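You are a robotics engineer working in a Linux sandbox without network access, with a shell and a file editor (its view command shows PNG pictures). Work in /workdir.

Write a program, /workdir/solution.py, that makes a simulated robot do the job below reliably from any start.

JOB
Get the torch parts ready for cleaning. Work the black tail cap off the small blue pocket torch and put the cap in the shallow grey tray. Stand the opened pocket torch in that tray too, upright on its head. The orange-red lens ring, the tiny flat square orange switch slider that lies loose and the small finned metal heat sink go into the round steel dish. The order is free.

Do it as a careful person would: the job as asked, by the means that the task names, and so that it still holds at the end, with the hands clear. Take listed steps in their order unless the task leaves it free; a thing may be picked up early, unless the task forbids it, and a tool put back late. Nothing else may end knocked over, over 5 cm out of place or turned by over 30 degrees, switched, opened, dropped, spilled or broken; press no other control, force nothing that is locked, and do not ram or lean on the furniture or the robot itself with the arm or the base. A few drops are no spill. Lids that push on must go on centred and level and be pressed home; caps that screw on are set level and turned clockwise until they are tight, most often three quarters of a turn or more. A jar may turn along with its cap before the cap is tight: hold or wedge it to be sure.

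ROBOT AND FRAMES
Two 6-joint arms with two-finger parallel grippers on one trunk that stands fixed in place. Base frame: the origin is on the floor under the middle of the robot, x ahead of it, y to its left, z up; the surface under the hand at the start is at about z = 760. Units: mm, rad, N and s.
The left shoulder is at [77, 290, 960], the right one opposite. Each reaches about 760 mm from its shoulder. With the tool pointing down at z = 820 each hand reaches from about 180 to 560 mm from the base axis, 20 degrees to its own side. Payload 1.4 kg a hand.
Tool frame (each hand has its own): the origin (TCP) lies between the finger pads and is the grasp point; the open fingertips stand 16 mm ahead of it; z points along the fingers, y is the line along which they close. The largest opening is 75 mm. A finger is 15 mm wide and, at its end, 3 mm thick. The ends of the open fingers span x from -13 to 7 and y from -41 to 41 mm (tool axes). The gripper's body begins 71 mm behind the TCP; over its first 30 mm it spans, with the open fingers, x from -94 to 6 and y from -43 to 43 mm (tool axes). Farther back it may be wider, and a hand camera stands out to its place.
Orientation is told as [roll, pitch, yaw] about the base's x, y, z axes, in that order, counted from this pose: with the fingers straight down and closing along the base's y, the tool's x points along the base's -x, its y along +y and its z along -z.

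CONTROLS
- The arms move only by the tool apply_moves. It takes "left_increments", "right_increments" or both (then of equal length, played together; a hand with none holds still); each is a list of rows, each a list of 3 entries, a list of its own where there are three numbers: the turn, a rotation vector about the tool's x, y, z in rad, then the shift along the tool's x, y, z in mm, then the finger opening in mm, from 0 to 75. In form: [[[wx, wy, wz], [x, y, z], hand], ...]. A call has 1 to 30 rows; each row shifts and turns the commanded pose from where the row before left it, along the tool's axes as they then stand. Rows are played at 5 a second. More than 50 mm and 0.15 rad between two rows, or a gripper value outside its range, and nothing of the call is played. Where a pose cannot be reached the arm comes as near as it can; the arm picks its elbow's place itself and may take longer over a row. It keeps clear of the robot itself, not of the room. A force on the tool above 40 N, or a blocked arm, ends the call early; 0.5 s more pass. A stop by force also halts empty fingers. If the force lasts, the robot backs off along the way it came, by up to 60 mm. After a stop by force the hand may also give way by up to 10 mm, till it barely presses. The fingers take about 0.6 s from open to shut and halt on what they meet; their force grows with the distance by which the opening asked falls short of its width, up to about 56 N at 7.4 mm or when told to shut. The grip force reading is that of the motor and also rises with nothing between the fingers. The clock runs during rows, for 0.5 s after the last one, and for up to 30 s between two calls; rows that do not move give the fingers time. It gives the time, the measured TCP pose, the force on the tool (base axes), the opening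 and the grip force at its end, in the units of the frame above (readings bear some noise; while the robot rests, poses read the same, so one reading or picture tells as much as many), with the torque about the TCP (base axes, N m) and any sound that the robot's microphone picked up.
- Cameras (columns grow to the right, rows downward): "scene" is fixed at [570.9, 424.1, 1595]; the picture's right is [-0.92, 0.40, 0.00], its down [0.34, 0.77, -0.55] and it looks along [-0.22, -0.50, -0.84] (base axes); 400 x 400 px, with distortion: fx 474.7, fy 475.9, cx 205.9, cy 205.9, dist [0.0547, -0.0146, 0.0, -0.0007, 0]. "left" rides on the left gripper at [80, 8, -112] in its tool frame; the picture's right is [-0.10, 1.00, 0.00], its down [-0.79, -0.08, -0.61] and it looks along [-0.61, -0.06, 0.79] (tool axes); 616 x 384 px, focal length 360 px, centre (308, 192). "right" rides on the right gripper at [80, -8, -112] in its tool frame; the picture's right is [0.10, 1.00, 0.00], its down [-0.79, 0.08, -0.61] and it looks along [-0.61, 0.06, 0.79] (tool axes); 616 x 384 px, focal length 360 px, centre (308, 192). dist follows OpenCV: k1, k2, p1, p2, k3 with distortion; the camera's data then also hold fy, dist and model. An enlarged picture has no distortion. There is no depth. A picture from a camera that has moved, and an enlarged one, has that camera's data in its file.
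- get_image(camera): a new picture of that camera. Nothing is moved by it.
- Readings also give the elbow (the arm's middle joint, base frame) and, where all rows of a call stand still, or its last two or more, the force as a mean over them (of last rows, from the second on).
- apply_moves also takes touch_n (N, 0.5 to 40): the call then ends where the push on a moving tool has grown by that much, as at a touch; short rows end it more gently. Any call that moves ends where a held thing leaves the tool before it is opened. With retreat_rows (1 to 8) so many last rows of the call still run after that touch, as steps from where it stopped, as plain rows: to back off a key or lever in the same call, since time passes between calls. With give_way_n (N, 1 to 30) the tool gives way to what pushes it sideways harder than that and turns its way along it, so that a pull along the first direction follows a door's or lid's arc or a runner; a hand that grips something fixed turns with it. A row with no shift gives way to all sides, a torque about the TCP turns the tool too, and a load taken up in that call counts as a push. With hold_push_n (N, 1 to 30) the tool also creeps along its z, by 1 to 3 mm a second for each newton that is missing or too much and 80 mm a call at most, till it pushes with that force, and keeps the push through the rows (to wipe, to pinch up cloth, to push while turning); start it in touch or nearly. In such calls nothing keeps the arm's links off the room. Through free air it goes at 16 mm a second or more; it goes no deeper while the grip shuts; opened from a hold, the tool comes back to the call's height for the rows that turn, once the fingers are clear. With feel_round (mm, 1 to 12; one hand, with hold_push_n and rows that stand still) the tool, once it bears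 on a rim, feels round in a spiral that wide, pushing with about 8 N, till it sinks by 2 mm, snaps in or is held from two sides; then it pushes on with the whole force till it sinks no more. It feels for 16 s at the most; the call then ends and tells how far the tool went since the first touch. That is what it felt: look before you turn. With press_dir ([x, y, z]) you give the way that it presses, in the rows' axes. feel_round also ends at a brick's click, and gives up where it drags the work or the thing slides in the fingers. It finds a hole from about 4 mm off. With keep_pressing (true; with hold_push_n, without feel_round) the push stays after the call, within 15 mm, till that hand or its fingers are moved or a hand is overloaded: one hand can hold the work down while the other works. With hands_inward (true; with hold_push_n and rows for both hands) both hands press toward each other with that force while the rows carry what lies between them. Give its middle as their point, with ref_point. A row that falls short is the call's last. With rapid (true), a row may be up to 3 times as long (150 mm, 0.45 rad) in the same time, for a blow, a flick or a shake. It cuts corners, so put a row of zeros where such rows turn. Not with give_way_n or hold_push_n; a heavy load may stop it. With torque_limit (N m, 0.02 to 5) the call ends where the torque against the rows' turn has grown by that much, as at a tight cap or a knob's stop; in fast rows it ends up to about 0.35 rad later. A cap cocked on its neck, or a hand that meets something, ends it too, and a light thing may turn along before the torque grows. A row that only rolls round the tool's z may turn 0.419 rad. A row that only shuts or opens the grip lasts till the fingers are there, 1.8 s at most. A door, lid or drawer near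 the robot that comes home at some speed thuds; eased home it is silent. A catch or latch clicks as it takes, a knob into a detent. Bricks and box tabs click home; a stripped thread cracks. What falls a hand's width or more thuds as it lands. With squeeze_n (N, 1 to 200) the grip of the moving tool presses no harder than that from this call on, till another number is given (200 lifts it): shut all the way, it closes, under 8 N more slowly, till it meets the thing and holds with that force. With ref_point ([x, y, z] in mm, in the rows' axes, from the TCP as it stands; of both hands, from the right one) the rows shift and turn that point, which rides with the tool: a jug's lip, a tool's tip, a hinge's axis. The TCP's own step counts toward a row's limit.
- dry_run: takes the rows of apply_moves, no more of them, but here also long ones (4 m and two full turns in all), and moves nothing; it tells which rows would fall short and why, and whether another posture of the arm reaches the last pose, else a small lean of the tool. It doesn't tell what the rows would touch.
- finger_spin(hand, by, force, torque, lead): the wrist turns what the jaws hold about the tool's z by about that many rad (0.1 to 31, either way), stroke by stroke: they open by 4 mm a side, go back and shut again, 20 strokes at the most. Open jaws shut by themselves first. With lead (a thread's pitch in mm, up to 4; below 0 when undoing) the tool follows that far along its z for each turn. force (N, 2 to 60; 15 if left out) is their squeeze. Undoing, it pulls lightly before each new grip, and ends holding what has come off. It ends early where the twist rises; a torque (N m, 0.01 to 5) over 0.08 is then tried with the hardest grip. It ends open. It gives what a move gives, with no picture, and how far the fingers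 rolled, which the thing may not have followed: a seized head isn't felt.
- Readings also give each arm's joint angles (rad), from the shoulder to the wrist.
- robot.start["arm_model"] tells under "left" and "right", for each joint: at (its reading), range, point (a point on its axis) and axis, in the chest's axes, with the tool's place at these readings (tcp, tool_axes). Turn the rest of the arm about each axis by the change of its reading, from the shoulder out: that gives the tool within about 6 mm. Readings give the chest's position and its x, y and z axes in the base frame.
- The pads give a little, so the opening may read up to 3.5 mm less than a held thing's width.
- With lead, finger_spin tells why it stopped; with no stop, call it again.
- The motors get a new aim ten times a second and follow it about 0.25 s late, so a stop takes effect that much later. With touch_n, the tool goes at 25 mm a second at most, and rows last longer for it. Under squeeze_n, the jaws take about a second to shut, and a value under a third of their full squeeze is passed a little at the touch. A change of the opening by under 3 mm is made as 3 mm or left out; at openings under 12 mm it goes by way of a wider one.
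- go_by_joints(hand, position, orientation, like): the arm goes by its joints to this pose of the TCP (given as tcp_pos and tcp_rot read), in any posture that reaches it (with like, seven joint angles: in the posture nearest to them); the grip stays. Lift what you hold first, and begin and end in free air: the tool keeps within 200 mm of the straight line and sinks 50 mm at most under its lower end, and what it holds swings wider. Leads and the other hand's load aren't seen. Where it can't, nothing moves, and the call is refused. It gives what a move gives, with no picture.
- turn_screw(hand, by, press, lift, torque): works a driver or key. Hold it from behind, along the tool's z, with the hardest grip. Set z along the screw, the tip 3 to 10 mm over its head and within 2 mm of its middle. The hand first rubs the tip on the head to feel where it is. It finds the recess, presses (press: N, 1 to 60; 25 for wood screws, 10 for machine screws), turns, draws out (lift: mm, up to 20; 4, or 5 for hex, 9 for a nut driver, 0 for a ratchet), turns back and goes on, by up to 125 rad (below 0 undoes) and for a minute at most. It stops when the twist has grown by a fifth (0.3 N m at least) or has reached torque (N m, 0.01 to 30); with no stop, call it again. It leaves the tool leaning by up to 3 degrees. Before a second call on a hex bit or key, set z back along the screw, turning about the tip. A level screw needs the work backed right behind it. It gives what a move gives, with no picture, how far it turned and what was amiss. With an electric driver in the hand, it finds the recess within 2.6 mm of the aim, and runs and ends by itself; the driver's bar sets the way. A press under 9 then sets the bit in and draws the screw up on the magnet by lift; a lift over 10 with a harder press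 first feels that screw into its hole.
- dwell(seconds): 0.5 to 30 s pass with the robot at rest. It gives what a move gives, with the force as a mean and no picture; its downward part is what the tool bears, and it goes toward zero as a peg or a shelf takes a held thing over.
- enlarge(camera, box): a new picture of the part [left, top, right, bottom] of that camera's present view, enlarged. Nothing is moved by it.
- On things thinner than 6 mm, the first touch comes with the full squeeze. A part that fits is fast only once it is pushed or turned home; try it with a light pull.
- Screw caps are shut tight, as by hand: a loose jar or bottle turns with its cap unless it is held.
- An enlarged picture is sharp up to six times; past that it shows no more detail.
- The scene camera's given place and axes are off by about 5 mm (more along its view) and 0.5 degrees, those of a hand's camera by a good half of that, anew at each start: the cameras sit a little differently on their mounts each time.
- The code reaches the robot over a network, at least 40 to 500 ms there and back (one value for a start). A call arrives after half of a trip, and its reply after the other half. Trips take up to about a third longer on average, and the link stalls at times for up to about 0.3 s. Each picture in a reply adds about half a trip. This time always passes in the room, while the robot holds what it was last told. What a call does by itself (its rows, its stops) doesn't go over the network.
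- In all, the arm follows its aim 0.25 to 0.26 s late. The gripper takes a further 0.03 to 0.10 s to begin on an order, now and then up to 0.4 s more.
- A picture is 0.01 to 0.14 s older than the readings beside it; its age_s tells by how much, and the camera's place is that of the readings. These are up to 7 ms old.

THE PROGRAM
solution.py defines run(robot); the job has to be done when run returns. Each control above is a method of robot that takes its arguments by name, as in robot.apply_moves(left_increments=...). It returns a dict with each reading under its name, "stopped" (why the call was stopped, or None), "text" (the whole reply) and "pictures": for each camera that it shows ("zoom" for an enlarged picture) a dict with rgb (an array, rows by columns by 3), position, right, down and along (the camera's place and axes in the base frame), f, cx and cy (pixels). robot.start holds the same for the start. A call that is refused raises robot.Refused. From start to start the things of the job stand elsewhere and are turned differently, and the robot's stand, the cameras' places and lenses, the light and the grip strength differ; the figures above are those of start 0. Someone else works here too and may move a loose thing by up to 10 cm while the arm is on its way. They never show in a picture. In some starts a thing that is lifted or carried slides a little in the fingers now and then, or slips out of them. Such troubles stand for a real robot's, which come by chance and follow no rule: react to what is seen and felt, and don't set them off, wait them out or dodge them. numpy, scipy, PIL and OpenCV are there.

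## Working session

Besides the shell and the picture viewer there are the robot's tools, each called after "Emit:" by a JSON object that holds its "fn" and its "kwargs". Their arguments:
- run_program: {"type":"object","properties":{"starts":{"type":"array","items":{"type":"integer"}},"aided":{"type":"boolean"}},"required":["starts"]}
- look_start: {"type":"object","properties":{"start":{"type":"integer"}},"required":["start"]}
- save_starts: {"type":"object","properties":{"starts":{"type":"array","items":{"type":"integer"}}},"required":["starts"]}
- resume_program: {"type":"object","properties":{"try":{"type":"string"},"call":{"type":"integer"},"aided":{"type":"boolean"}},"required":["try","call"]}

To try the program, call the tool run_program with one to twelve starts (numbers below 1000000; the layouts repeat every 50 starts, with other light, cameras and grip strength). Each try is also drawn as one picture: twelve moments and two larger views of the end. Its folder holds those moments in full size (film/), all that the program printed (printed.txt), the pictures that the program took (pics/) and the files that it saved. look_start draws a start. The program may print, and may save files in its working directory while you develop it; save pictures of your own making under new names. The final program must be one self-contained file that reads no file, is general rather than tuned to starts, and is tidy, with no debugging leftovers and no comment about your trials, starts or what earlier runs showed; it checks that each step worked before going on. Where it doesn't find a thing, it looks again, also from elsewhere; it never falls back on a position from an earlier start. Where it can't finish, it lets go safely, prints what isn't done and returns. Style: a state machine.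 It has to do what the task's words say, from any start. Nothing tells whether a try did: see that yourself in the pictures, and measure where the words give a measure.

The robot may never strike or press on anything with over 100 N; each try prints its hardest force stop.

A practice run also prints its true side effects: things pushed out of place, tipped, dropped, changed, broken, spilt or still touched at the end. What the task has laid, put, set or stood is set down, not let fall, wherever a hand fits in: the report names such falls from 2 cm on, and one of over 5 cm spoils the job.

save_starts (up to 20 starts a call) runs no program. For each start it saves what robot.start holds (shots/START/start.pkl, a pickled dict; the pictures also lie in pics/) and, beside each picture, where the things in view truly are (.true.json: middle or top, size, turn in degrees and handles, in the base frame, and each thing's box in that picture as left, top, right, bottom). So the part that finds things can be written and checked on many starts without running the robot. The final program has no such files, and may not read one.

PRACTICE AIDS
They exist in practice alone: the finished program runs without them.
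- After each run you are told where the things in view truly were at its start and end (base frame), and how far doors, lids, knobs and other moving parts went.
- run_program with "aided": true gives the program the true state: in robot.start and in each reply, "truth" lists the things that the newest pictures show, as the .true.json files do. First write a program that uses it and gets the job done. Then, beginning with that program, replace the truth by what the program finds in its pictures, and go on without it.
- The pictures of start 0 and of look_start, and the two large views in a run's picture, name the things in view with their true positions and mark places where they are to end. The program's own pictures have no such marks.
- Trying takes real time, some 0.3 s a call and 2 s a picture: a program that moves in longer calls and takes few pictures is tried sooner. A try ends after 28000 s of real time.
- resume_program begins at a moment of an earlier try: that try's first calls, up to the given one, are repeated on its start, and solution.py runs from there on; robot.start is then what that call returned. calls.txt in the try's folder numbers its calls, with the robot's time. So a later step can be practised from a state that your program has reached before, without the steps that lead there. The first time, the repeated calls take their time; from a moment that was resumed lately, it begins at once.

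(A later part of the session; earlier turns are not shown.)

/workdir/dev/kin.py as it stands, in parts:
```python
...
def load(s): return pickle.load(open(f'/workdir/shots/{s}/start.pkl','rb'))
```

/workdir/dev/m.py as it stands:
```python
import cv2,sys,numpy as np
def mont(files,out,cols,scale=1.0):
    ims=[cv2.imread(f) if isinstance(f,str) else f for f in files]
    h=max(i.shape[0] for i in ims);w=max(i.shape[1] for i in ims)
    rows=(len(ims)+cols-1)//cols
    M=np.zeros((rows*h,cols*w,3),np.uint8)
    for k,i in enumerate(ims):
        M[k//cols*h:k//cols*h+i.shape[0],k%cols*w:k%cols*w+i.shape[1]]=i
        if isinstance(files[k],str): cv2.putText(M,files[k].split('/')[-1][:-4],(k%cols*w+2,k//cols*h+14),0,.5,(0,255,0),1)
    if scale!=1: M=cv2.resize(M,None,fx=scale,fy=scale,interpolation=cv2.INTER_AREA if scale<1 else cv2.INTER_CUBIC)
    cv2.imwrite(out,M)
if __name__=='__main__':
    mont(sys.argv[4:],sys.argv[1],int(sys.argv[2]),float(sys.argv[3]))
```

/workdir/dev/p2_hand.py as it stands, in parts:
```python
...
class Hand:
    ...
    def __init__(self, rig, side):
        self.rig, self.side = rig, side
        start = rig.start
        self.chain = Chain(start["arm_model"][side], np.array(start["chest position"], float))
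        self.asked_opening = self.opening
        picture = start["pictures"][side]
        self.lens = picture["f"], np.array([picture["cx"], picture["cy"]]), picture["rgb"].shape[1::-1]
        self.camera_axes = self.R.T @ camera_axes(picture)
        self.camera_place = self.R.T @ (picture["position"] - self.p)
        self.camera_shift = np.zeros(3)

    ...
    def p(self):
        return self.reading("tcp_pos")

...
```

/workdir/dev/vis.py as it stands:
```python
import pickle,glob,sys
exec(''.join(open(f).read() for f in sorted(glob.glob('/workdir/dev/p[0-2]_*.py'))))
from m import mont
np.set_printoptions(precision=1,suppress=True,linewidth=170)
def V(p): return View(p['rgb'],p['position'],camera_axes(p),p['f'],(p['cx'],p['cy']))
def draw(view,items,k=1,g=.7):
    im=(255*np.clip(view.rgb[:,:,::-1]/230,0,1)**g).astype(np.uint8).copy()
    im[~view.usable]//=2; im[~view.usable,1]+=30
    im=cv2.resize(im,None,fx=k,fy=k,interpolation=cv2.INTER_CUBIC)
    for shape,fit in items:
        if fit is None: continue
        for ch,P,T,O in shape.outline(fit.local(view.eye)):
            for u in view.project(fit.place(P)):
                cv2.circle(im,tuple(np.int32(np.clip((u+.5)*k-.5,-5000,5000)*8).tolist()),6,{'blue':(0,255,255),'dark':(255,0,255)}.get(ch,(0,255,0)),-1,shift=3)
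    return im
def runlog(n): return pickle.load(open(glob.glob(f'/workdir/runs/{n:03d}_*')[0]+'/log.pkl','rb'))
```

Emit:
{"fn": "run_program", "kwargs": {"starts": [0,1,2,3,4,5,6,7,8,9,10,11], "aided": true}}

```text
start 0: the program ran to its end; ended at 31 s after 25 calls; force stops 0; side effects: none; picture: runs/010_start0/film.png
truly, at the start (base frame, mm): pocket torch middle [549.0, -33.0, 798.0], turned 179.0 degrees; parts tray top [455.0, -217.0, 764.0], turned -167.0 degrees; lens ring middle [390.0, 46.0, 765.0], turned 26.0 degrees; steel dish middle [531.0, 181.0, 781.0], turned 92.0 degrees; switch cap middle [480.0, 33.0, 761.0], turned 169.0 degrees; used heat sink middle [470.0, 100.0, 766.0], turned 70.0 degrees; parts tray middle [455.0, -217.0, 772.0], turned -167.0 degrees; torch tail cap middle [549.0, -33.0, 844.0], turned 179.0 degrees; pocket torch switch middle [549.0, -18.0, 802.0], slid to -0.0 (shut 0.0, open 6.0); treble knob middle [649.0, 102.0, 771.0], turned to 50.0 degrees (shut -135.0, open 135.0); bass knob middle [654.0, 83.0, 771.0], turned to -0.0 degrees (shut -135.0, open 135.0); volume knob middle [658.0, 64.0, 771.0], turned to 70.0 degrees (shut 0.0, open 270.0); stylus middle [620.0, -351.0, 764.0], turned 75.0 degrees
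truly, at the end (base frame, mm): pocket torch middle [549.0, -33.0, 798.0], turned 179.0 degrees; parts tray top [455.0, -217.0, 764.0], turned -167.0 degrees; lens ring middle [390.0, 46.0, 765.0], turned 26.0 degrees; steel dish middle [531.0, 181.0, 781.0], turned 92.0 degrees; switch cap middle [480.0, 33.0, 761.0], turned 169.0 degrees; used heat sink middle [470.0, 100.0, 766.0], turned 70.0 degrees; treble knob middle [649.0, 102.0, 771.0], turned to 50.0 degrees (shut -135.0, open 135.0); bass knob middle [654.0, 83.0, 771.0], turned to -0.0 degrees (shut -135.0, open 135.0); volume knob middle [658.0, 64.0, 771.0], turned to 70.0 degrees (shut 0.0, open 270.0); torch tail cap middle [549.0, -33.0, 844.0], turned 179.0 degrees; pocket torch switch middle [549.0, -18.0, 802.0], slid to -0.0 (shut 0.0, open 6.0); amplifier middle [707.0, 95.0, 770.0], turned 102.0 degrees; amplifier power plug middle [763.0, 131.0, 770.0], turned 102.0 degrees; phone middle [701.0, -14.0, 764.0], turned -78.0 degrees; cell tester middle [710.0, 405.0, 776.0], turned -90.0 degrees; parts tray middle [455.0, -217.0, 772.0], turned -167.0 degrees
truly, parts that move: pocket torch switch slides from 0 (shut) to 6 (open) mm: -0 at the start, -0 to -0 on the way, -0 at the end; treble knob turns from -135 (shut) to 135 (open) degrees: 50 at the start, 50 to 50 on the way, 50 at the end; bass knob turns from -135 (shut) to 135 (open) degrees: -0 at the start, -0 to -0 on the way, -0 at the end; volume knob turns from 0 (shut) to 270 (open) degrees: 70 at the start, 70 to 70 on the way, 70 at the end; red clip jaw turns from 0 (shut) to 14 (open) degrees: -0 at the start, -0 to -0 on the way, -0 at the end

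start 1: the program ran to its end; ended at 39 s after 31 calls; force stops 0; side effects: none; picture: runs/010_start1/film.png
truly, at the start (base frame, mm): pocket torch middle [635.0, -140.0, 798.0], turned -91.0 degrees; parts tray top [590.0, -349.0, 764.0], turned -101.0 degrees; lens ring middle [478.0, -7.0, 765.0], turned 43.0 degrees; steel dish middle [610.0, -4.0, 781.0], turned 125.0 degrees; switch cap middle [417.0, 55.0, 761.0], turned -24.0 degrees; used heat sink middle [600.0, 125.0, 766.0], turned 173.0 degrees; torch tail cap middle [635.0, -140.0, 844.0], turned -91.0 degrees; pocket torch switch middle [620.0, -140.0, 802.0], slid to -0.0 (shut 0.0, open 6.0); parts tray middle [590.0, -349.0, 772.0], turned -101.0 degrees
truly, at the end (base frame, mm): pocket torch middle [635.0, -140.0, 798.0], turned -91.0 degrees; parts tray top [590.0, -349.0, 764.0], turned -101.0 degrees; lens ring middle [478.0, -7.0, 765.0], turned 43.0 degrees; steel dish middle [610.0, -4.0, 781.0], turned 125.0 degrees; used heat sink middle [600.0, 125.0, 766.0], turned 173.0 degrees; torch tail cap middle [635.0, -140.0, 844.0], turned -91.0 degrees; pocket torch switch middle [620.0, -140.0, 802.0], slid to -0.0 (shut 0.0, open 6.0); bass knob middle [754.0, 33.0, 771.0], turned to -0.0 degrees (shut -135.0, open 135.0); treble knob middle [749.0, 52.0, 771.0], turned to 50.0 degrees (shut -135.0, open 135.0); volume knob middle [758.0, 14.0, 771.0], turned to 70.0 degrees (shut 0.0, open 270.0); amplifier middle [807.0, 45.0, 770.0], turned 102.0 degrees; phone middle [801.0, -64.0, 764.0], turned -78.0 degrees; amplifier power plug middle [863.0, 81.0, 770.0], turned 102.0 degrees; red clip jaw middle [830.0, -179.0, 767.0], turned to -0.0 degrees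 (shut 0.0, open 14.0); red clip middle [829.0, -179.0, 764.0], turned 164.0 degrees; black test lead middle [900.0, -46.0, 765.0]
truly, parts that move: pocket torch switch slides from 0 (shut) to 6 (open) mm: -0 at the start, -0 to -0 on the way, -0 at the end; red clip jaw turns from 0 (shut) to 14 (open) degrees: -0 at the start, -0 to -0 on the way, -0 at the end; treble knob turns from -135 (shut) to 135 (open) degrees: 50 at the start, 50 to 50 on the way, 50 at the end; bass knob turns from -135 (shut) to 135 (open) degrees: -0 at the start, -0 to -0 on the way, -0 at the end; volume knob turns from 0 (shut) to 270 (open) degrees: 70 at the start, 70 to 70 on the way, 70 at the end

start 2: the program crashed; ended at 3 s after 12 calls; force stops 0; side effects: none; picture: runs/010_start2/film.png
truly, at the start (base frame, mm): pocket torch middle [450.0, -34.0, 798.0], turned 69.0 degrees; parts tray top [600.0, -181.0, 764.0], turned -1.0 degrees; lens ring middle [489.0, 58.0, 765.0], turned 93.0 degrees; steel dish middle [586.0, 115.0, 781.0], turned 77.0 degrees; switch cap middle [395.0, 120.0, 761.0], turned -30.0 degrees; used heat sink middle [532.0, 348.0, 766.0], turned -25.0 degrees; torch tail cap middle [450.0, -34.0, 844.0], turned 69.0 degrees; parts tray middle [600.0, -181.0, 772.0], turned -1.0 degrees
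truly, at the end (base frame, mm): pocket torch middle [450.0, -34.0, 798.0], turned 69.0 degrees; parts tray top [600.0, -181.0, 764.0], turned -1.0 degrees; lens ring middle [489.0, 58.0, 765.0], turned 93.0 degrees; steel dish middle [586.0, 115.0, 781.0], turned 77.0 degrees; switch cap middle [395.0, 120.0, 761.0], turned -30.0 degrees; used heat sink middle [532.0, 348.0, 766.0], turned -25.0 degrees; torch tail cap middle [450.0, -34.0, 844.0], turned 69.0 degrees; pocket torch switch middle [464.0, -40.0, 802.0], slid to -0.0 (shut 0.0, open 6.0); parts tray middle [600.0, -181.0, 772.0], turned -1.0 degrees
truly, parts that move: pocket torch switch slides from 0 (shut) to 6 (open) mm: -0 at the start, -0 to -0 on the way, -0 at the end
Traceback (most recent call last):
  File "solution.py", line 662, in run
    try: job(robot)
         ~~~^^^^^^^
  File "solution.py", line 695, in job
    hover(Rh,'parts tray',[130])
    ~~~~~^^^^^^^^^^^^^^^^^^^^^^^
  File "solution.py", line 691, in hover
    h.travel(p,R)
    ~~~~~~~~^^^^^
  File "solution.py", line 576, in travel
    stopped = self.play(poses[1:])
  File "solution.py", line 550, in play
    reply = self.rig.call("apply_moves", **{f"{self.side}_increments": rows[first:first + 30]}, **options)
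  File "solution.py", line 628, in call
    r=_call(self,control,**k);LOG.append((control,k,r))
  File "solution.py", line 478, in call
    reply = getattr(self.robot, control)(**arguments)
Refused: 75.1 is not a number from 0 to 75

start 3: the program ran to its end; ended at 28 s after 31 calls; force stops 0; side effects: none; picture: runs/010_start3/film.png
truly, at the start (base frame, mm): pocket torch middle [573.0, -16.0, 798.0], turned -39.0 degrees; parts tray top [471.0, -279.0, 764.0], turned 6.0 degrees; lens ring middle [393.0, 28.0, 765.0], turned -116.0 degrees; steel dish middle [564.0, 214.0, 781.0], turned 59.0 degrees; switch cap middle [340.0, 83.0, 761.0], turned 104.0 degrees; used heat sink middle [390.0, 224.0, 766.0], turned -146.0 degrees; torch tail cap middle [573.0, -16.0, 844.0], turned -39.0 degrees; pocket torch switch middle [563.0, -28.0, 802.0], slid to -0.0 (shut 0.0, open 6.0); parts tray middle [471.0, -279.0, 772.0], turned 6.0 degrees
truly, at the end (base frame, mm): pocket torch middle [573.0, -16.0, 798.0], turned -39.0 degrees; parts tray top [471.0, -279.0, 764.0], turned 6.0 degrees; lens ring middle [393.0, 28.0, 765.0], turned -116.0 degrees; steel dish middle [564.0, 214.0, 781.0], turned 59.0 degrees; treble knob middle [649.0, 152.0, 771.0], turned to 50.0 degrees (shut -135.0, open 135.0); bass knob middle [654.0, 133.0, 771.0], turned to -0.0 degrees (shut -135.0, open 135.0); volume knob middle [658.0, 114.0, 771.0], turned to 70.0 degrees (shut 0.0, open 270.0); amplifier middle [707.0, 145.0, 770.0], turned 102.0 degrees; torch tail cap middle [573.0, -16.0, 844.0], turned -39.0 degrees; amplifier power plug middle [763.0, 181.0, 770.0], turned 102.0 degrees; phone middle [701.0, 36.0, 764.0], turned -78.0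 degrees; cell tester middle [710.0, 455.0, 776.0], turned -90.0 degrees; black test lead middle [800.0, 54.0, 765.0]; parts tray middle [471.0, -279.0, 772.0], turned 6.0 degrees; white speaker wire middle [889.0, 187.0, 764.0]; red clip jaw middle [730.0, -79.0, 767.0], turned to -0.0 degrees (shut 0.0, open 14.0)
truly, parts that move: pocket torch switch slides from 0 (shut) to 6 (open) mm: -0 at the start, -0 to -0 on the way, -0 at the end; treble knob turns from -135 (shut) to 135 (open) degrees: 50 at the start, 50 to 50 on the way, 50 at the end; bass knob turns from -135 (shut) to 135 (open) degrees: -0 at the start, -0 to -0 on the way, -0 at the end; volume knob turns from 0 (shut) to 270 (open) degrees: 70 at the start, 70 to 70 on the way, 70 at the end; red clip jaw turns from 0 (shut) to 14 (open) degrees: -0 at the start, -0 to -0 on the way, -0 at the end

start 4: the program ran to its end; ended at 31 s after 31 calls; force stops 0; side effects: none; picture: runs/010_start4/film.png
truly, at the start (base frame, mm): pocket torch middle [602.0, -87.0, 798.0], turned -169.0 degrees; parts tray top [482.0, -319.0, 764.0], turned 134.0 degrees; lens ring middle [413.0, -91.0, 765.0], turned -163.0 degrees; steel dish middle [578.0, 91.0, 781.0], turned 168.0 degrees; switch cap middle [550.0, 223.0, 761.0], turned 8.0 degrees; used heat sink middle [481.0, 102.0, 766.0], turned 63.0 degrees; parts tray middle [482.0, -319.0, 772.0], turned 134.0 degrees; torch tail cap middle [602.0, -87.0, 844.0], turned -169.0 degrees; stylus middle [670.0, -351.0, 764.0], turned 75.0 degrees; treble knob middle [699.0, 102.0, 771.0], turned to 50.0 degrees (shut -135.0, open 135.0)
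truly, at the end (base frame, mm): pocket torch middle [602.0, -87.0, 798.0], turned -169.0 degrees; parts tray top [482.0, -319.0, 764.0], turned 134.0 degrees; lens ring middle [413.0, -91.0, 765.0], turned -163.0 degrees; steel dish middle [571.0, 184.0, 781.0], turned 168.0 degrees; used heat sink middle [481.0, 102.0, 766.0], turned 63.0 degrees; treble knob middle [699.0, 102.0, 771.0], turned to 50.0 degrees (shut -135.0, open 135.0); bass knob middle [704.0, 83.0, 771.0], turned to -0.0 degrees (shut -135.0, open 135.0); volume knob middle [708.0, 64.0, 771.0], turned to 70.0 degrees (shut 0.0, open 270.0); torch tail cap middle [602.0, -87.0, 844.0], turned -169.0 degrees; pocket torch switch middle [599.0, -72.0, 802.0], slid to -0.0 (shut 0.0, open 6.0); amplifier middle [757.0, 95.0, 770.0], turned 102.0 degrees; phone middle [751.0, -14.0, 764.0], turned -78.0 degrees; black test lead middle [850.0, 4.0, 765.0]; parts tray middle [482.0, -319.0, 772.0], turned 134.0 degrees; red clip jaw middle [780.0, -129.0, 767.0], turned to -0.0 degrees (shut 0.0, open 14.0); red clip middle [779.0, -129.0, 764.0], turned 164.0 degrees
truly, parts that move: treble knob turns from -135 (shut) to 135 (open) degrees: 50 at the start, 50 to 50 on the way, 50 at the end; pocket torch switch slides from 0 (shut) to 6 (open) mm: -0 at the start, -0 to -0 on the way, -0 at the end; bass knob turns from -135 (shut) to 135 (open) degrees: -0 at the start, -0 to -0 on the way, -0 at the end; volume knob turns from 0 (shut) to 270 (open) degrees: 70 at the start, 70 to 70 on the way, 70 at the end; red clip jaw turns from 0 (shut) to 14 (open) degrees: -0 at the start, -0 to -0 on the way, -0 at the end; cell tester sliding contact slides from 0 (shut) to 12 (open) mm: 0 at the start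, 0 to 0 on the way, 0 at the end

start 5: the program ran to its end; ended at 32 s after 31 calls; force stops 0; side effects: none; picture: runs/010_start5/film.png
truly, at the start (base frame, mm): pocket torch middle [443.0, -40.0, 798.0], turned 24.0 degrees; parts tray top [446.0, -205.0, 764.0], turned -18.0 degrees; lens ring middle [422.0, 33.0, 765.0], turned -129.0 degrees; steel dish middle [568.0, 108.0, 781.0], turned -122.0 degrees; switch cap middle [487.0, 301.0, 761.0], turned -80.0 degrees; used heat sink middle [621.0, 265.0, 766.0], turned -123.0 degrees; torch tail cap middle [443.0, -40.0, 844.0], turned 24.0 degrees; pocket torch switch middle [449.0, -54.0, 802.0], slid to -0.0 (shut 0.0, open 6.0); parts tray middle [446.0, -205.0, 772.0], turned -18.0 degrees
truly, at the end (base frame, mm): pocket torch middle [443.0, -40.0, 798.0], turned 24.0 degrees; parts tray top [446.0, -205.0, 764.0], turned -18.0 degrees; lens ring middle [422.0, 33.0, 765.0], turned -129.0 degrees; steel dish middle [568.0, 108.0, 781.0], turned -122.0 degrees; switch cap middle [487.0, 301.0, 761.0], turned -80.0 degrees; used heat sink middle [621.0, 265.0, 766.0], turned -123.0 degrees; bass knob middle [704.0, 133.0, 771.0], turned to -0.0 degrees (shut -135.0, open 135.0); treble knob middle [699.0, 152.0, 771.0], turned to 50.0 degrees (shut -135.0, open 135.0); volume knob middle [708.0, 114.0, 771.0], turned to 70.0 degrees (shut 0.0, open 270.0); torch tail cap middle [443.0, -40.0, 844.0], turned 24.0 degrees; amplifier middle [757.0, 145.0, 770.0], turned 102.0 degrees; phone middle [751.0, 36.0, 764.0], turned -78.0 degrees; amplifier power plug middle [813.0, 181.0, 770.0], turned 102.0 degrees; red clip jaw middle [780.0, -79.0, 767.0], turned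 to -0.0 degrees (shut 0.0, open 14.0); red clip middle [779.0, -79.0, 764.0], turned 164.0 degrees; black test lead middle [850.0, 54.0, 765.0]
truly, parts that move: pocket torch switch slides from 0 (shut) to 6 (open) mm: -0 at the start, -0 to -0 on the way, -0 at the end; red clip jaw turns from 0 (shut) to 14 (open) degrees: -0 at the start, -0 to -0 on the way, -0 at the end; treble knob turns from -135 (shut) to 135 (open) degrees: 50 at the start, 50 to 50 on the way, 50 at the end; bass knob turns from -135 (shut) to 135 (open) degrees: -0 at the start, -0 to -0 on the way, -0 at the end; volume knob turns from 0 (shut) to 270 (open) degrees: 70 at the start, 70 to 70 on the way, 70 at the end; cell tester sliding contact slides from 0 (shut) to 12 (open) mm: 0 at the start, 0 to 0 on the way, 0 at the end

start 6: the program ran to its end; ended at 25 s after 28 calls; force stops 0; side effects: none; picture: runs/010_start6/film.png
truly, at the start (base frame, mm): pocket torch middle [471.0, -23.0, 798.0], turned -81.0 degrees; parts tray top [469.0, -278.0, 764.0], turned -20.0 degrees; lens ring middle [412.0, 86.0, 765.0], turned 87.0 degrees; steel dish middle [540.0, 228.0, 781.0], turned -78.0 degrees; switch cap middle [321.0, 304.0, 761.0], turned -72.0 degrees; used heat sink middle [502.0, 360.0, 766.0], turned 138.0 degrees; torch tail cap middle [471.0, -23.0, 844.0], turned -81.0 degrees; pocket torch switch middle [456.0, -26.0, 802.0], slid to -0.0 (shut 0.0, open 6.0); parts tray middle [469.0, -278.0, 772.0], turned -20.0 degrees; block battery middle [605.0, -479.0, 768.0], turned 82.0 degrees; glass fuse middle [606.0, -560.0, 763.0], turned -75.0 degrees; treble knob middle [649.0, 152.0, 771.0], turned to 50.0 degrees (shut -135.0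, open 135.0); bass knob middle [654.0, 133.0, 771.0], turned to -0.0 degrees (shut -135.0, open 135.0); volume knob middle [658.0, 114.0, 771.0], turned to 70.0 degrees (shut 0.0, open 270.0); stylus middle [620.0, -301.0, 764.0], turned 75.0 degrees
truly, at the end (base frame, mm): pocket torch middle [471.0, -23.0, 798.0], turned -81.0 degrees; parts tray top [469.0, -278.0, 764.0], turned -20.0 degrees; lens ring middle [412.0, 86.0, 765.0], turned 87.0 degrees; steel dish middle [540.0, 228.0, 781.0], turned -78.0 degrees; switch cap middle [321.0, 304.0, 761.0], turned -72.0 degrees; used heat sink middle [502.0, 360.0, 766.0], turned 138.0 degrees; treble knob middle [649.0, 152.0, 771.0], turned to 50.0 degrees (shut -135.0, open 135.0); bass knob middle [654.0, 133.0, 771.0], turned to -0.0 degrees (shut -135.0, open 135.0); volume knob middle [658.0, 114.0, 771.0], turned to 70.0 degrees (shut 0.0, open 270.0); amplifier middle [707.0, 145.0, 770.0], turned 102.0 degrees; amplifier power plug middle [763.0, 181.0, 770.0], turned 102.0 degrees; torch tail cap middle [471.0, -23.0, 844.0], turned -81.0 degrees; phone middle [701.0, 36.0, 764.0], turned -78.0 degrees; cell tester middle [710.0, 455.0, 776.0], turned -90.0 degrees; parts tray middle [469.0, -278.0, 772.0], turned -20.0 degrees; black test lead middle [800.0, 54.0, 765.0]
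truly, parts that move: pocket torch switch slides from 0 (shut) to 6 (open) mm: -0 at the start, -0 to -0 on the way, -0 at the end; treble knob turns from -135 (shut) to 135 (open) degrees: 50 at the start, 50 to 50 on the way, 50 at the end; bass knob turns from -135 (shut) to 135 (open) degrees: -0 at the start, -0 to -0 on the way, -0 at the end; volume knob turns from 0 (shut) to 270 (open) degrees: 70 at the start, 70 to 70 on the way, 70 at the end; red clip jaw turns from 0 (shut) to 14 (open) degrees: -0 at the start, -0 to -0 on the way, -0 at the end

start 7: the program ran to its end; ended at 29 s after 31 calls; force stops 0; side effects: none; picture: runs/010_start7/film.png
truly, at the start (base frame, mm): pocket torch middle [566.0, -26.0, 798.0], turned -179.0 degrees; parts tray top [454.0, -239.0, 764.0], turned 143.0 degrees; lens ring middle [364.0, -46.0, 765.0], turned 177.0 degrees; steel dish middle [508.0, 257.0, 781.0], turned 124.0 degrees; switch cap middle [344.0, 57.0, 761.0], turned -6.0 degrees; used heat sink middle [383.0, 355.0, 766.0], turned -149.0 degrees; parts tray middle [454.0, -239.0, 772.0], turned 143.0 degrees; torch tail cap middle [566.0, -26.0, 844.0], turned -179.0 degrees; pocket torch switch middle [566.0, -11.0, 802.0], slid to -0.0 (shut 0.0, open 6.0); treble knob middle [649.0, 152.0, 771.0], turned to 50.0 degrees (shut -135.0, open 135.0); bass knob middle [654.0, 133.0, 771.0], turned to -0.0 degrees (shut -135.0, open 135.0); volume knob middle [658.0, 114.0, 771.0], turned to 70.0 degrees (shut 0.0, open 270.0); stylus middle [620.0, -301.0, 764.0], turned 75.0 degrees
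truly, at the end (base frame, mm): pocket torch middle [566.0, -26.0, 798.0], turned -179.0 degrees; parts tray top [454.0, -239.0, 764.0], turned 143.0 degrees; lens ring middle [364.0, -46.0, 765.0], turned 177.0 degrees; steel dish middle [508.0, 257.0, 781.0], turned 124.0 degrees; treble knob middle [649.0, 152.0, 771.0], turned to 50.0 degrees (shut -135.0, open 135.0); bass knob middle [654.0, 133.0, 771.0], turned to -0.0 degrees (shut -135.0, open 135.0); volume knob middle [658.0, 114.0, 771.0], turned to 70.0 degrees (shut 0.0, open 270.0); amplifier middle [707.0, 145.0, 770.0], turned 102.0 degrees; amplifier power plug middle [763.0, 181.0, 770.0], turned 102.0 degrees; torch tail cap middle [566.0, -26.0, 844.0], turned -179.0 degrees; cell tester middle [710.0, 455.0, 776.0], turned -90.0 degrees; phone middle [701.0, 36.0, 764.0], turned -78.0 degrees; cell tester sliding contact middle [690.0, 495.0, 790.0], slid to 0.0 (shut 0.0, open 12.0); parts tray middle [454.0, -239.0, 772.0], turned 143.0 degrees; black test lead middle [800.0, 54.0, 765.0]; white speaker wire middle [889.0, 187.0, 764.0]
truly, parts that move: pocket torch switch slides from 0 (shut) to 6 (open) mm: -0 at the start, -0 to -0 on the way, -0 at the end; treble knob turns from -135 (shut) to 135 (open) degrees: 50 at the start, 50 to 50 on the way, 50 at the end; bass knob turns from -135 (shut) to 135 (open) degrees: -0 at the start, -0 to -0 on the way, -0 at the end; volume knob turns from 0 (shut) to 270 (open) degrees: 70 at the start, 70 to 70 on the way, 70 at the end; cell tester sliding contact slides from 0 (shut) to 12 (open) mm: 0 at the start, 0 to 0 on the way, 0 at the end; red clip jaw turns from 0 (shut) to 14 (open) degrees: -0 at the start, -0 to -0 on the way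, -0 at the end

start 8: the program ran to its end; ended at 35 s after 31 calls; force stops 0; side effects: none; picture: runs/010_start8/film.png
truly, at the start (base frame, mm): pocket torch middle [587.0, -97.0, 798.0], turned 45.0 degrees; parts tray top [459.0, -190.0, 764.0], turned 83.0 degrees; lens ring middle [473.0, 76.0, 765.0], turned 103.0 degrees; steel dish middle [607.0, 206.0, 781.0], turned 180.0 degrees; switch cap middle [411.0, 119.0, 761.0], turned 68.0 degrees; used heat sink middle [420.0, 266.0, 766.0], turned -170.0 degrees; parts tray middle [459.0, -190.0, 772.0], turned 83.0 degrees; torch tail cap middle [587.0, -97.0, 844.0], turned 45.0 degrees; pocket torch switch middle [598.0, -108.0, 802.0], slid to -0.0 (shut 0.0, open 6.0)
truly, at the end (base frame, mm): pocket torch middle [587.0, -97.0, 798.0], turned 45.0 degrees; parts tray top [459.0, -190.0, 764.0], turned 83.0 degrees; lens ring middle [514.0, 117.0, 765.0], turned 104.0 degrees; steel dish middle [607.0, 206.0, 781.0], turned 180.0 degrees; used heat sink middle [420.0, 266.0, 766.0], turned -170.0 degrees; treble knob middle [699.0, 102.0, 771.0], turned to 50.0 degrees (shut -135.0, open 135.0); bass knob middle [704.0, 83.0, 771.0], turned to -0.0 degrees (shut -135.0, open 135.0); volume knob middle [708.0, 64.0, 771.0], turned to 70.0 degrees (shut 0.0, open 270.0); amplifier middle [757.0, 95.0, 770.0], turned 102.0 degrees; amplifier power plug middle [813.0, 131.0, 770.0], turned 102.0 degrees; cell tester middle [760.0, 405.0, 776.0], turned -90.0 degrees; phone middle [751.0, -14.0, 764.0], turned -78.0 degrees; torch tail cap middle [587.0, -97.0, 844.0], turned 45.0 degrees; pocket torch switch middle [598.0, -108.0, 802.0], slid to -0.0 (shut 0.0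, open 6.0); black test lead middle [850.0, 4.0, 765.0]; parts tray middle [459.0, -190.0, 772.0], turned 83.0 degrees
truly, parts that move: pocket torch switch slides from 0 (shut) to 6 (open) mm: -0 at the start, -0 to -0 on the way, -0 at the end; red clip jaw turns from 0 (shut) to 14 (open) degrees: -0 at the start, -0 to -0 on the way, -0 at the end; treble knob turns from -135 (shut) to 135 (open) degrees: 50 at the start, 50 to 50 on the way, 50 at the end; bass knob turns from -135 (shut) to 135 (open) degrees: -0 at the start, -0 to -0 on the way, -0 at the end; volume knob turns from 0 (shut) to 270 (open) degrees: 70 at the start, 70 to 70 on the way, 70 at the end

start 9: the program ran to its end; ended at 36 s after 28 calls; force stops 0; side effects: none; picture: runs/010_start9/film.png
truly, at the start (base frame, mm): pocket torch middle [509.0, -145.0, 798.0], turned 174.0 degrees; parts tray top [507.0, -323.0, 764.0], turned -20.0 degrees; lens ring middle [387.0, -111.0, 765.0], turned 176.0 degrees; steel dish middle [566.0, 37.0, 781.0], turned -16.0 degrees; switch cap middle [553.0, 135.0, 761.0], turned 54.0 degrees; used heat sink middle [424.0, 275.0, 766.0], turned 95.0 degrees; torch tail cap middle [509.0, -145.0, 844.0], turned 174.0 degrees; pocket torch switch middle [511.0, -130.0, 802.0], slid to -0.0 (shut 0.0, open 6.0); parts tray middle [507.0, -323.0, 772.0], turned -20.0 degrees
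truly, at the end (base frame, mm): pocket torch middle [509.0, -145.0, 798.0], turned 174.0 degrees; lens ring middle [387.0, -111.0, 765.0], turned 176.0 degrees; steel dish middle [566.0, 37.0, 781.0], turned -16.0 degrees; switch cap middle [553.0, 135.0, 761.0], turned 54.0 degrees; used heat sink middle [424.0, 275.0, 766.0], turned 95.0 degrees; treble knob middle [699.0, 52.0, 771.0], turned to 50.0 degrees (shut -135.0, open 135.0); bass knob middle [704.0, 33.0, 771.0], turned to -0.0 degrees (shut -135.0, open 135.0); volume knob middle [708.0, 14.0, 771.0], turned to 70.0 degrees (shut 0.0, open 270.0); torch tail cap middle [509.0, -145.0, 844.0], turned 174.0 degrees; pocket torch switch middle [511.0, -130.0, 802.0], slid to -0.0 (shut 0.0, open 6.0); amplifier middle [757.0, 45.0, 770.0], turned 102.0 degrees; phone middle [751.0, -64.0, 764.0], turned -78.0 degrees; amplifier power plug middle [813.0, 81.0, 770.0], turned 102.0 degrees; black test lead middle [850.0, -46.0, 765.0]; red clip jaw middle [780.0, -179.0, 767.0], turned to -0.0 degrees (shut 0.0, open 14.0); red clip middle [779.0, -179.0, 764.0], turned 164.0 degrees
truly, parts that move: pocket torch switch slides from 0 (shut) to 6 (open) mm: -0 at the start, -0 to -0 on the way, -0 at the end; red clip jaw turns from 0 (shut) to 14 (open) degrees: -0 at the start, -0 to -0 on the way, -0 at the end; treble knob turns from -135 (shut) to 135 (open) degrees: 50 at the start, 50 to 50 on the way, 50 at the end; bass knob turns from -135 (shut) to 135 (open) degrees: -0 at the start, -0 to -0 on the way, -0 at the end; volume knob turns from 0 (shut) to 270 (open) degrees: 70 at the start, 70 to 70 on the way, 70 at the end

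start 10: the program ran to its end; ended at 29 s after 31 calls; force stops 0; side effects: none; picture: runs/010_start10/film.png
truly, at the start (base frame, mm): pocket torch middle [602.0, -39.0, 798.0], turned -151.0 degrees; parts tray top [451.0, -179.0, 764.0], turned -69.0 degrees; lens ring middle [406.0, -8.0, 765.0], turned -11.0 degrees; steel dish middle [556.0, 113.0, 781.0], turned 63.0 degrees; switch cap middle [489.0, 244.0, 761.0], turned -90.0 degrees; used heat sink middle [411.0, 286.0, 766.0], turned -39.0 degrees; parts tray middle [451.0, -179.0, 772.0], turned -69.0 degrees; torch tail cap middle [602.0, -39.0, 844.0], turned -151.0 degrees; block battery middle [655.0, -479.0, 768.0], turned 82.0 degrees
truly, at the end (base frame, mm): pocket torch middle [602.0, -39.0, 798.0], turned -151.0 degrees; parts tray top [451.0, -179.0, 764.0], turned -69.0 degrees; lens ring middle [406.0, -8.0, 765.0], turned -11.0 degrees; steel dish middle [556.0, 113.0, 781.0], turned 63.0 degrees; used heat sink middle [411.0, 286.0, 766.0], turned -39.0 degrees; torch tail cap middle [602.0, -39.0, 844.0], turned -151.0 degrees; pocket torch switch middle [595.0, -26.0, 802.0], slid to -0.0 (shut 0.0, open 6.0); treble knob middle [699.0, 152.0, 771.0], turned to 50.0 degrees (shut -135.0, open 135.0); bass knob middle [704.0, 133.0, 771.0], turned to -0.0 degrees (shut -135.0, open 135.0); volume knob middle [708.0, 114.0, 771.0], turned to 70.0 degrees (shut 0.0, open 270.0); amplifier middle [757.0, 145.0, 770.0], turned 103.0 degrees; phone middle [751.0, 37.0, 764.0], turned -78.0 degrees; red clip jaw middle [780.0, -78.0, 767.0], turned to -0.0 degrees (shut 0.0, open 14.0); red clip middle [779.0, -79.0, 764.0], turned 164.0 degrees; black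 test lead middle [850.0, 54.0, 765.0]; parts tray middle [451.0, -179.0, 772.0], turned -69.0 degrees
truly, parts that move: red clip jaw turns from 0 (shut) to 14 (open) degrees: -0 at the start, -0 to -0 on the way, -0 at the end; pocket torch switch slides from 0 (shut) to 6 (open) mm: -0 at the start, -0 to -0 on the way, -0 at the end; treble knob turns from -135 (shut) to 135 (open) degrees: 50 at the start, 50 to 50 on the way, 50 at the end; bass knob turns from -135 (shut) to 135 (open) degrees: -0 at the start, -0 to -0 on the way, -0 at the end; volume knob turns from 0 (shut) to 270 (open) degrees: 70 at the start, 70 to 70 on the way, 70 at the end; cell tester sliding contact slides from 0 (shut) to 12 (open) mm: 0 at the start, 0 to 0 on the way, 0 at the end

start 11: the program ran to its end; ended at 36 s after 31 calls; force stops 0; side effects: none; picture: runs/010_start11/film.png
truly, at the start (base frame, mm): pocket torch middle [564.0, -82.0, 798.0], turned 92.0 degrees; parts tray top [530.0, -244.0, 764.0], turned 108.0 degrees; lens ring middle [468.0, 157.0, 765.0], turned 79.0 degrees; steel dish middle [655.0, 157.0, 781.0], turned -52.0 degrees; switch cap middle [512.0, 185.0, 761.0], turned 71.0 degrees; used heat sink middle [517.0, 304.0, 766.0], turned 176.0 degrees; torch tail cap middle [564.0, -82.0, 844.0], turned 92.0 degrees; parts tray middle [530.0, -244.0, 772.0], turned 108.0 degrees
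truly, at the end (base frame, mm): pocket torch middle [564.0, -82.0, 798.0], turned 92.0 degrees; parts tray top [530.0, -244.0, 764.0], turned 108.0 degrees; lens ring middle [468.0, 157.0, 765.0], turned 79.0 degrees; steel dish middle [655.0, 157.0, 781.0], turned -52.0 degrees; switch cap middle [512.0, 185.0, 761.0], turned 71.0 degrees; treble knob middle [749.0, 102.0, 771.0], turned to 50.0 degrees (shut -135.0, open 135.0); bass knob middle [754.0, 83.0, 771.0], turned to -0.0 degrees (shut -135.0, open 135.0); volume knob middle [758.0, 64.0, 771.0], turned to 70.0 degrees (shut 0.0, open 270.0); amplifier middle [807.0, 95.0, 770.0], turned 102.0 degrees; amplifier power plug middle [863.0, 131.0, 770.0], turned 102.0 degrees; torch tail cap middle [564.0, -82.0, 844.0], turned 92.0 degrees; phone middle [801.0, -14.0, 764.0], turned -78.0 degrees; black test lead middle [900.0, 4.0, 765.0]; cell tester middle [810.0, 405.0, 776.0], turned -90.0 degrees; red clip jaw middle [830.0, -129.0, 767.0], turned to -0.0 degrees (shut 0.0, open 14.0); red clip middle [829.0, -129.0, 764.0], turned 164.0 degrees
truly, parts that move: pocket torch switch slides from 0 (shut) to 6 (open) mm: -0 at the start, -0 to -0 on the way, -0 at the end; red clip jaw turns from 0 (shut) to 14 (open) degrees: -0 at the start, -0 to -0 on the way, -0 at the end; treble knob turns from -135 (shut) to 135 (open) degrees: 50 at the start, 50 to 50 on the way, 50 at the end; bass knob turns from -135 (shut) to 135 (open) degrees: -0 at the start, -0 to -0 on the way, -0 at the end; volume knob turns from 0 (shut) to 270 (open) degrees: 70 at the start, 70 to 70 on the way, 70 at the end
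```

```bash
cd /workdir/dev; sed -i 's/self.asked_opening = self.opening$/self.asked_opening = min(self.opening, self.OPEN)/' p2_hand.py
cat >> vis.py <<'EOF'
def data(s,run=10): return pickle.load(open(f'/workdir/runs/{run:03d}_start{s}/data.pkl','rb'))
SS=[0,1,3,4,5,6,7,8,9,10,11]
bgr=lambda p: np.ascontiguousarray(p['rgb'][:,:,::-1])
EOF
cat > t.py <<'EOF'
from vis import *
ims=[]
for s in SS:
    d=data(s);print(s,len(d['tiles']),[round(t['f']) for t in d['tiles']][:1],d['base']['f'],[int(np.median(t['rgb'])) for t in d['tiles']],[c[0] for c in d['cal']])
for s in SS[:6]:
    d=data(s);ims+=[bgr(d['z '+n])[50:350,50:350] for n in ('used heat sink','switch cap','steel dish')]
mont(ims,'a.png',6,.8)
d=data(1);mont([bgr(t) for t in d['tiles']],'b.png',3,.8)
EOF
python3 t.py
```

```text
0 6 [1074] 474.7 [167, 145, 89, 161, 55, 77] [True, True]
1 6 [1088] 397.6 [109, 167, 103, 156, 80, 160] [True, True]
3 6 [1017] 404.8 [157, 170, 103, 160, 55, 160] [True, True]
4 6 [1132] 447.7 [78, 187, 98, 177, 154, 168] [True, True]
5 9 [1127] 361.5 [48, 96, 174, 68, 141, 175, 146, 162, 175] [True, True]
6 6 [1101] 372.1 [158, 161, 96, 148, 64, 143] [True, True]
7 6 [1075] 433.1 [97, 180, 100, 172, 150, 165] [True, True]
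8 6 [1027] 408.3 [71, 135, 89, 179, 158, 178] [True, True]
9 6 [1109] 427.5 [175, 131, 110, 156, 61, 68] [True, True]
10 6 [1075] 376.7 [80, 195, 114, 185, 185, 184] [True, True]
11 6 [1154] 436.4 [110, 177, 84, 171, 149, 161] [True, True]
```

View /workdir/dev/a.png

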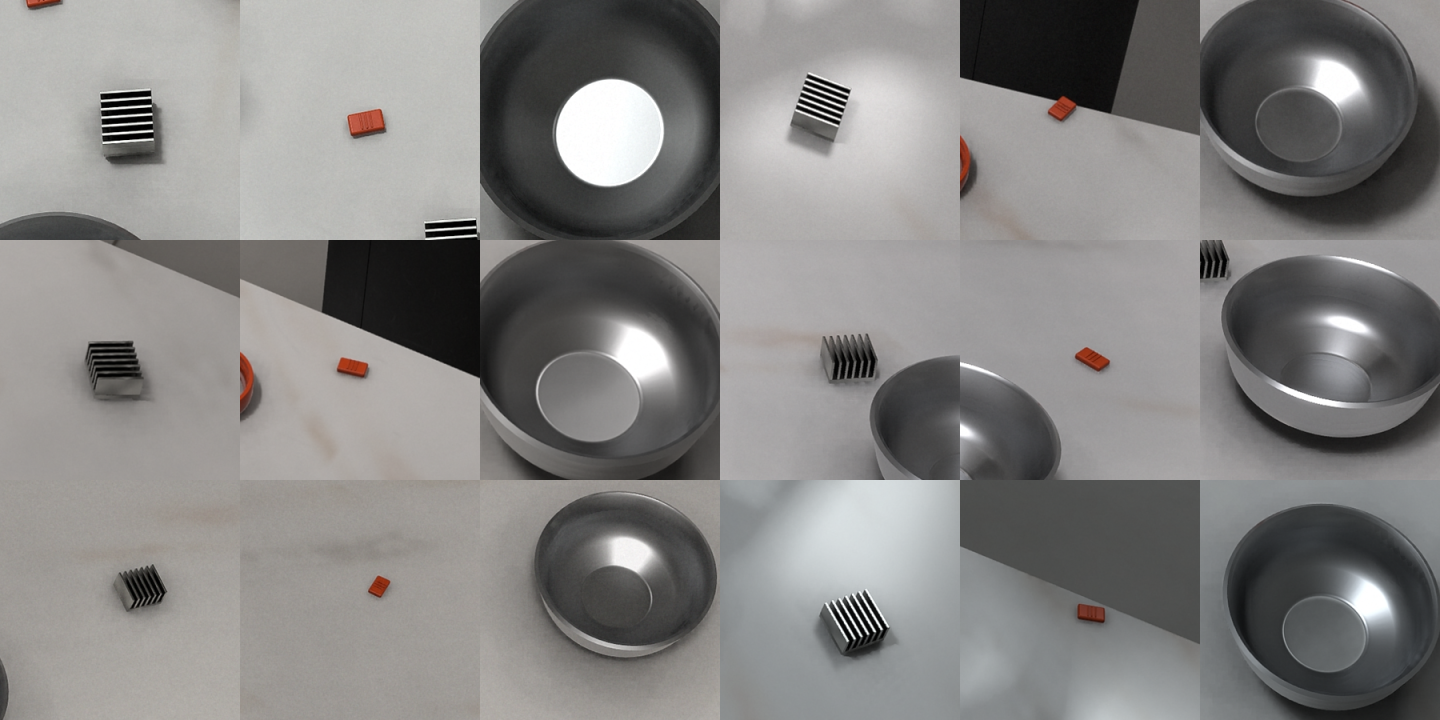

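View /workdir/dev/b.png

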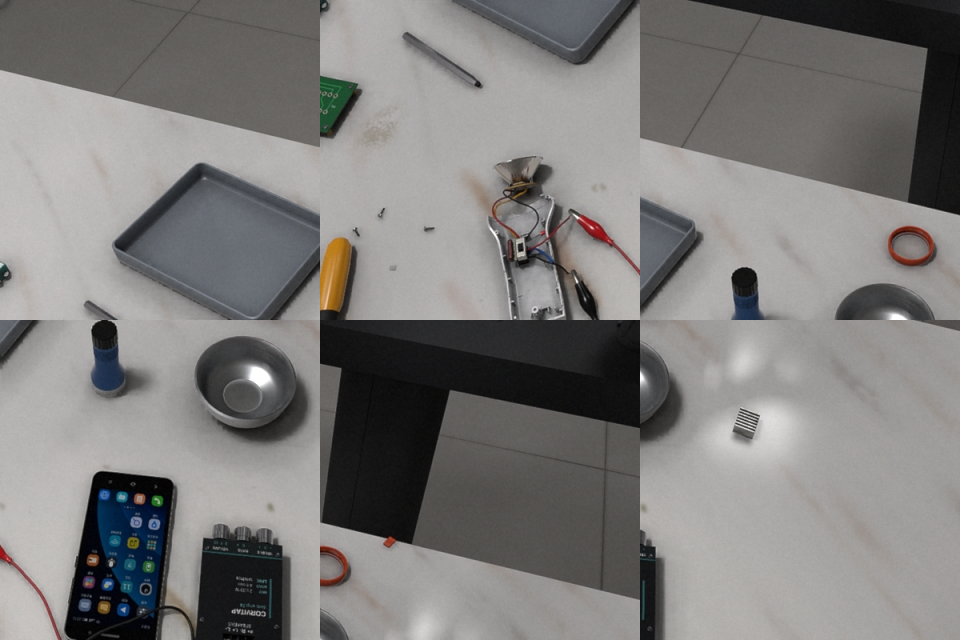

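```bash
cd /workdir/dev; cat > t.py <<'EOF'
from vis import *
ims=[]
for s in [0,1,4,5,7,10]:
    d=data(s)
    for n,k in (('used heat sink',0),('used heat sink',-1),('steel dish',0),('parts tray',0)):
        ims.append(bgr(list(d['h '+n][k][0].values())[0]))
mont(ims,'a.png',4,.6)
EOF
python3 t.py
```

```text
(no output)
```

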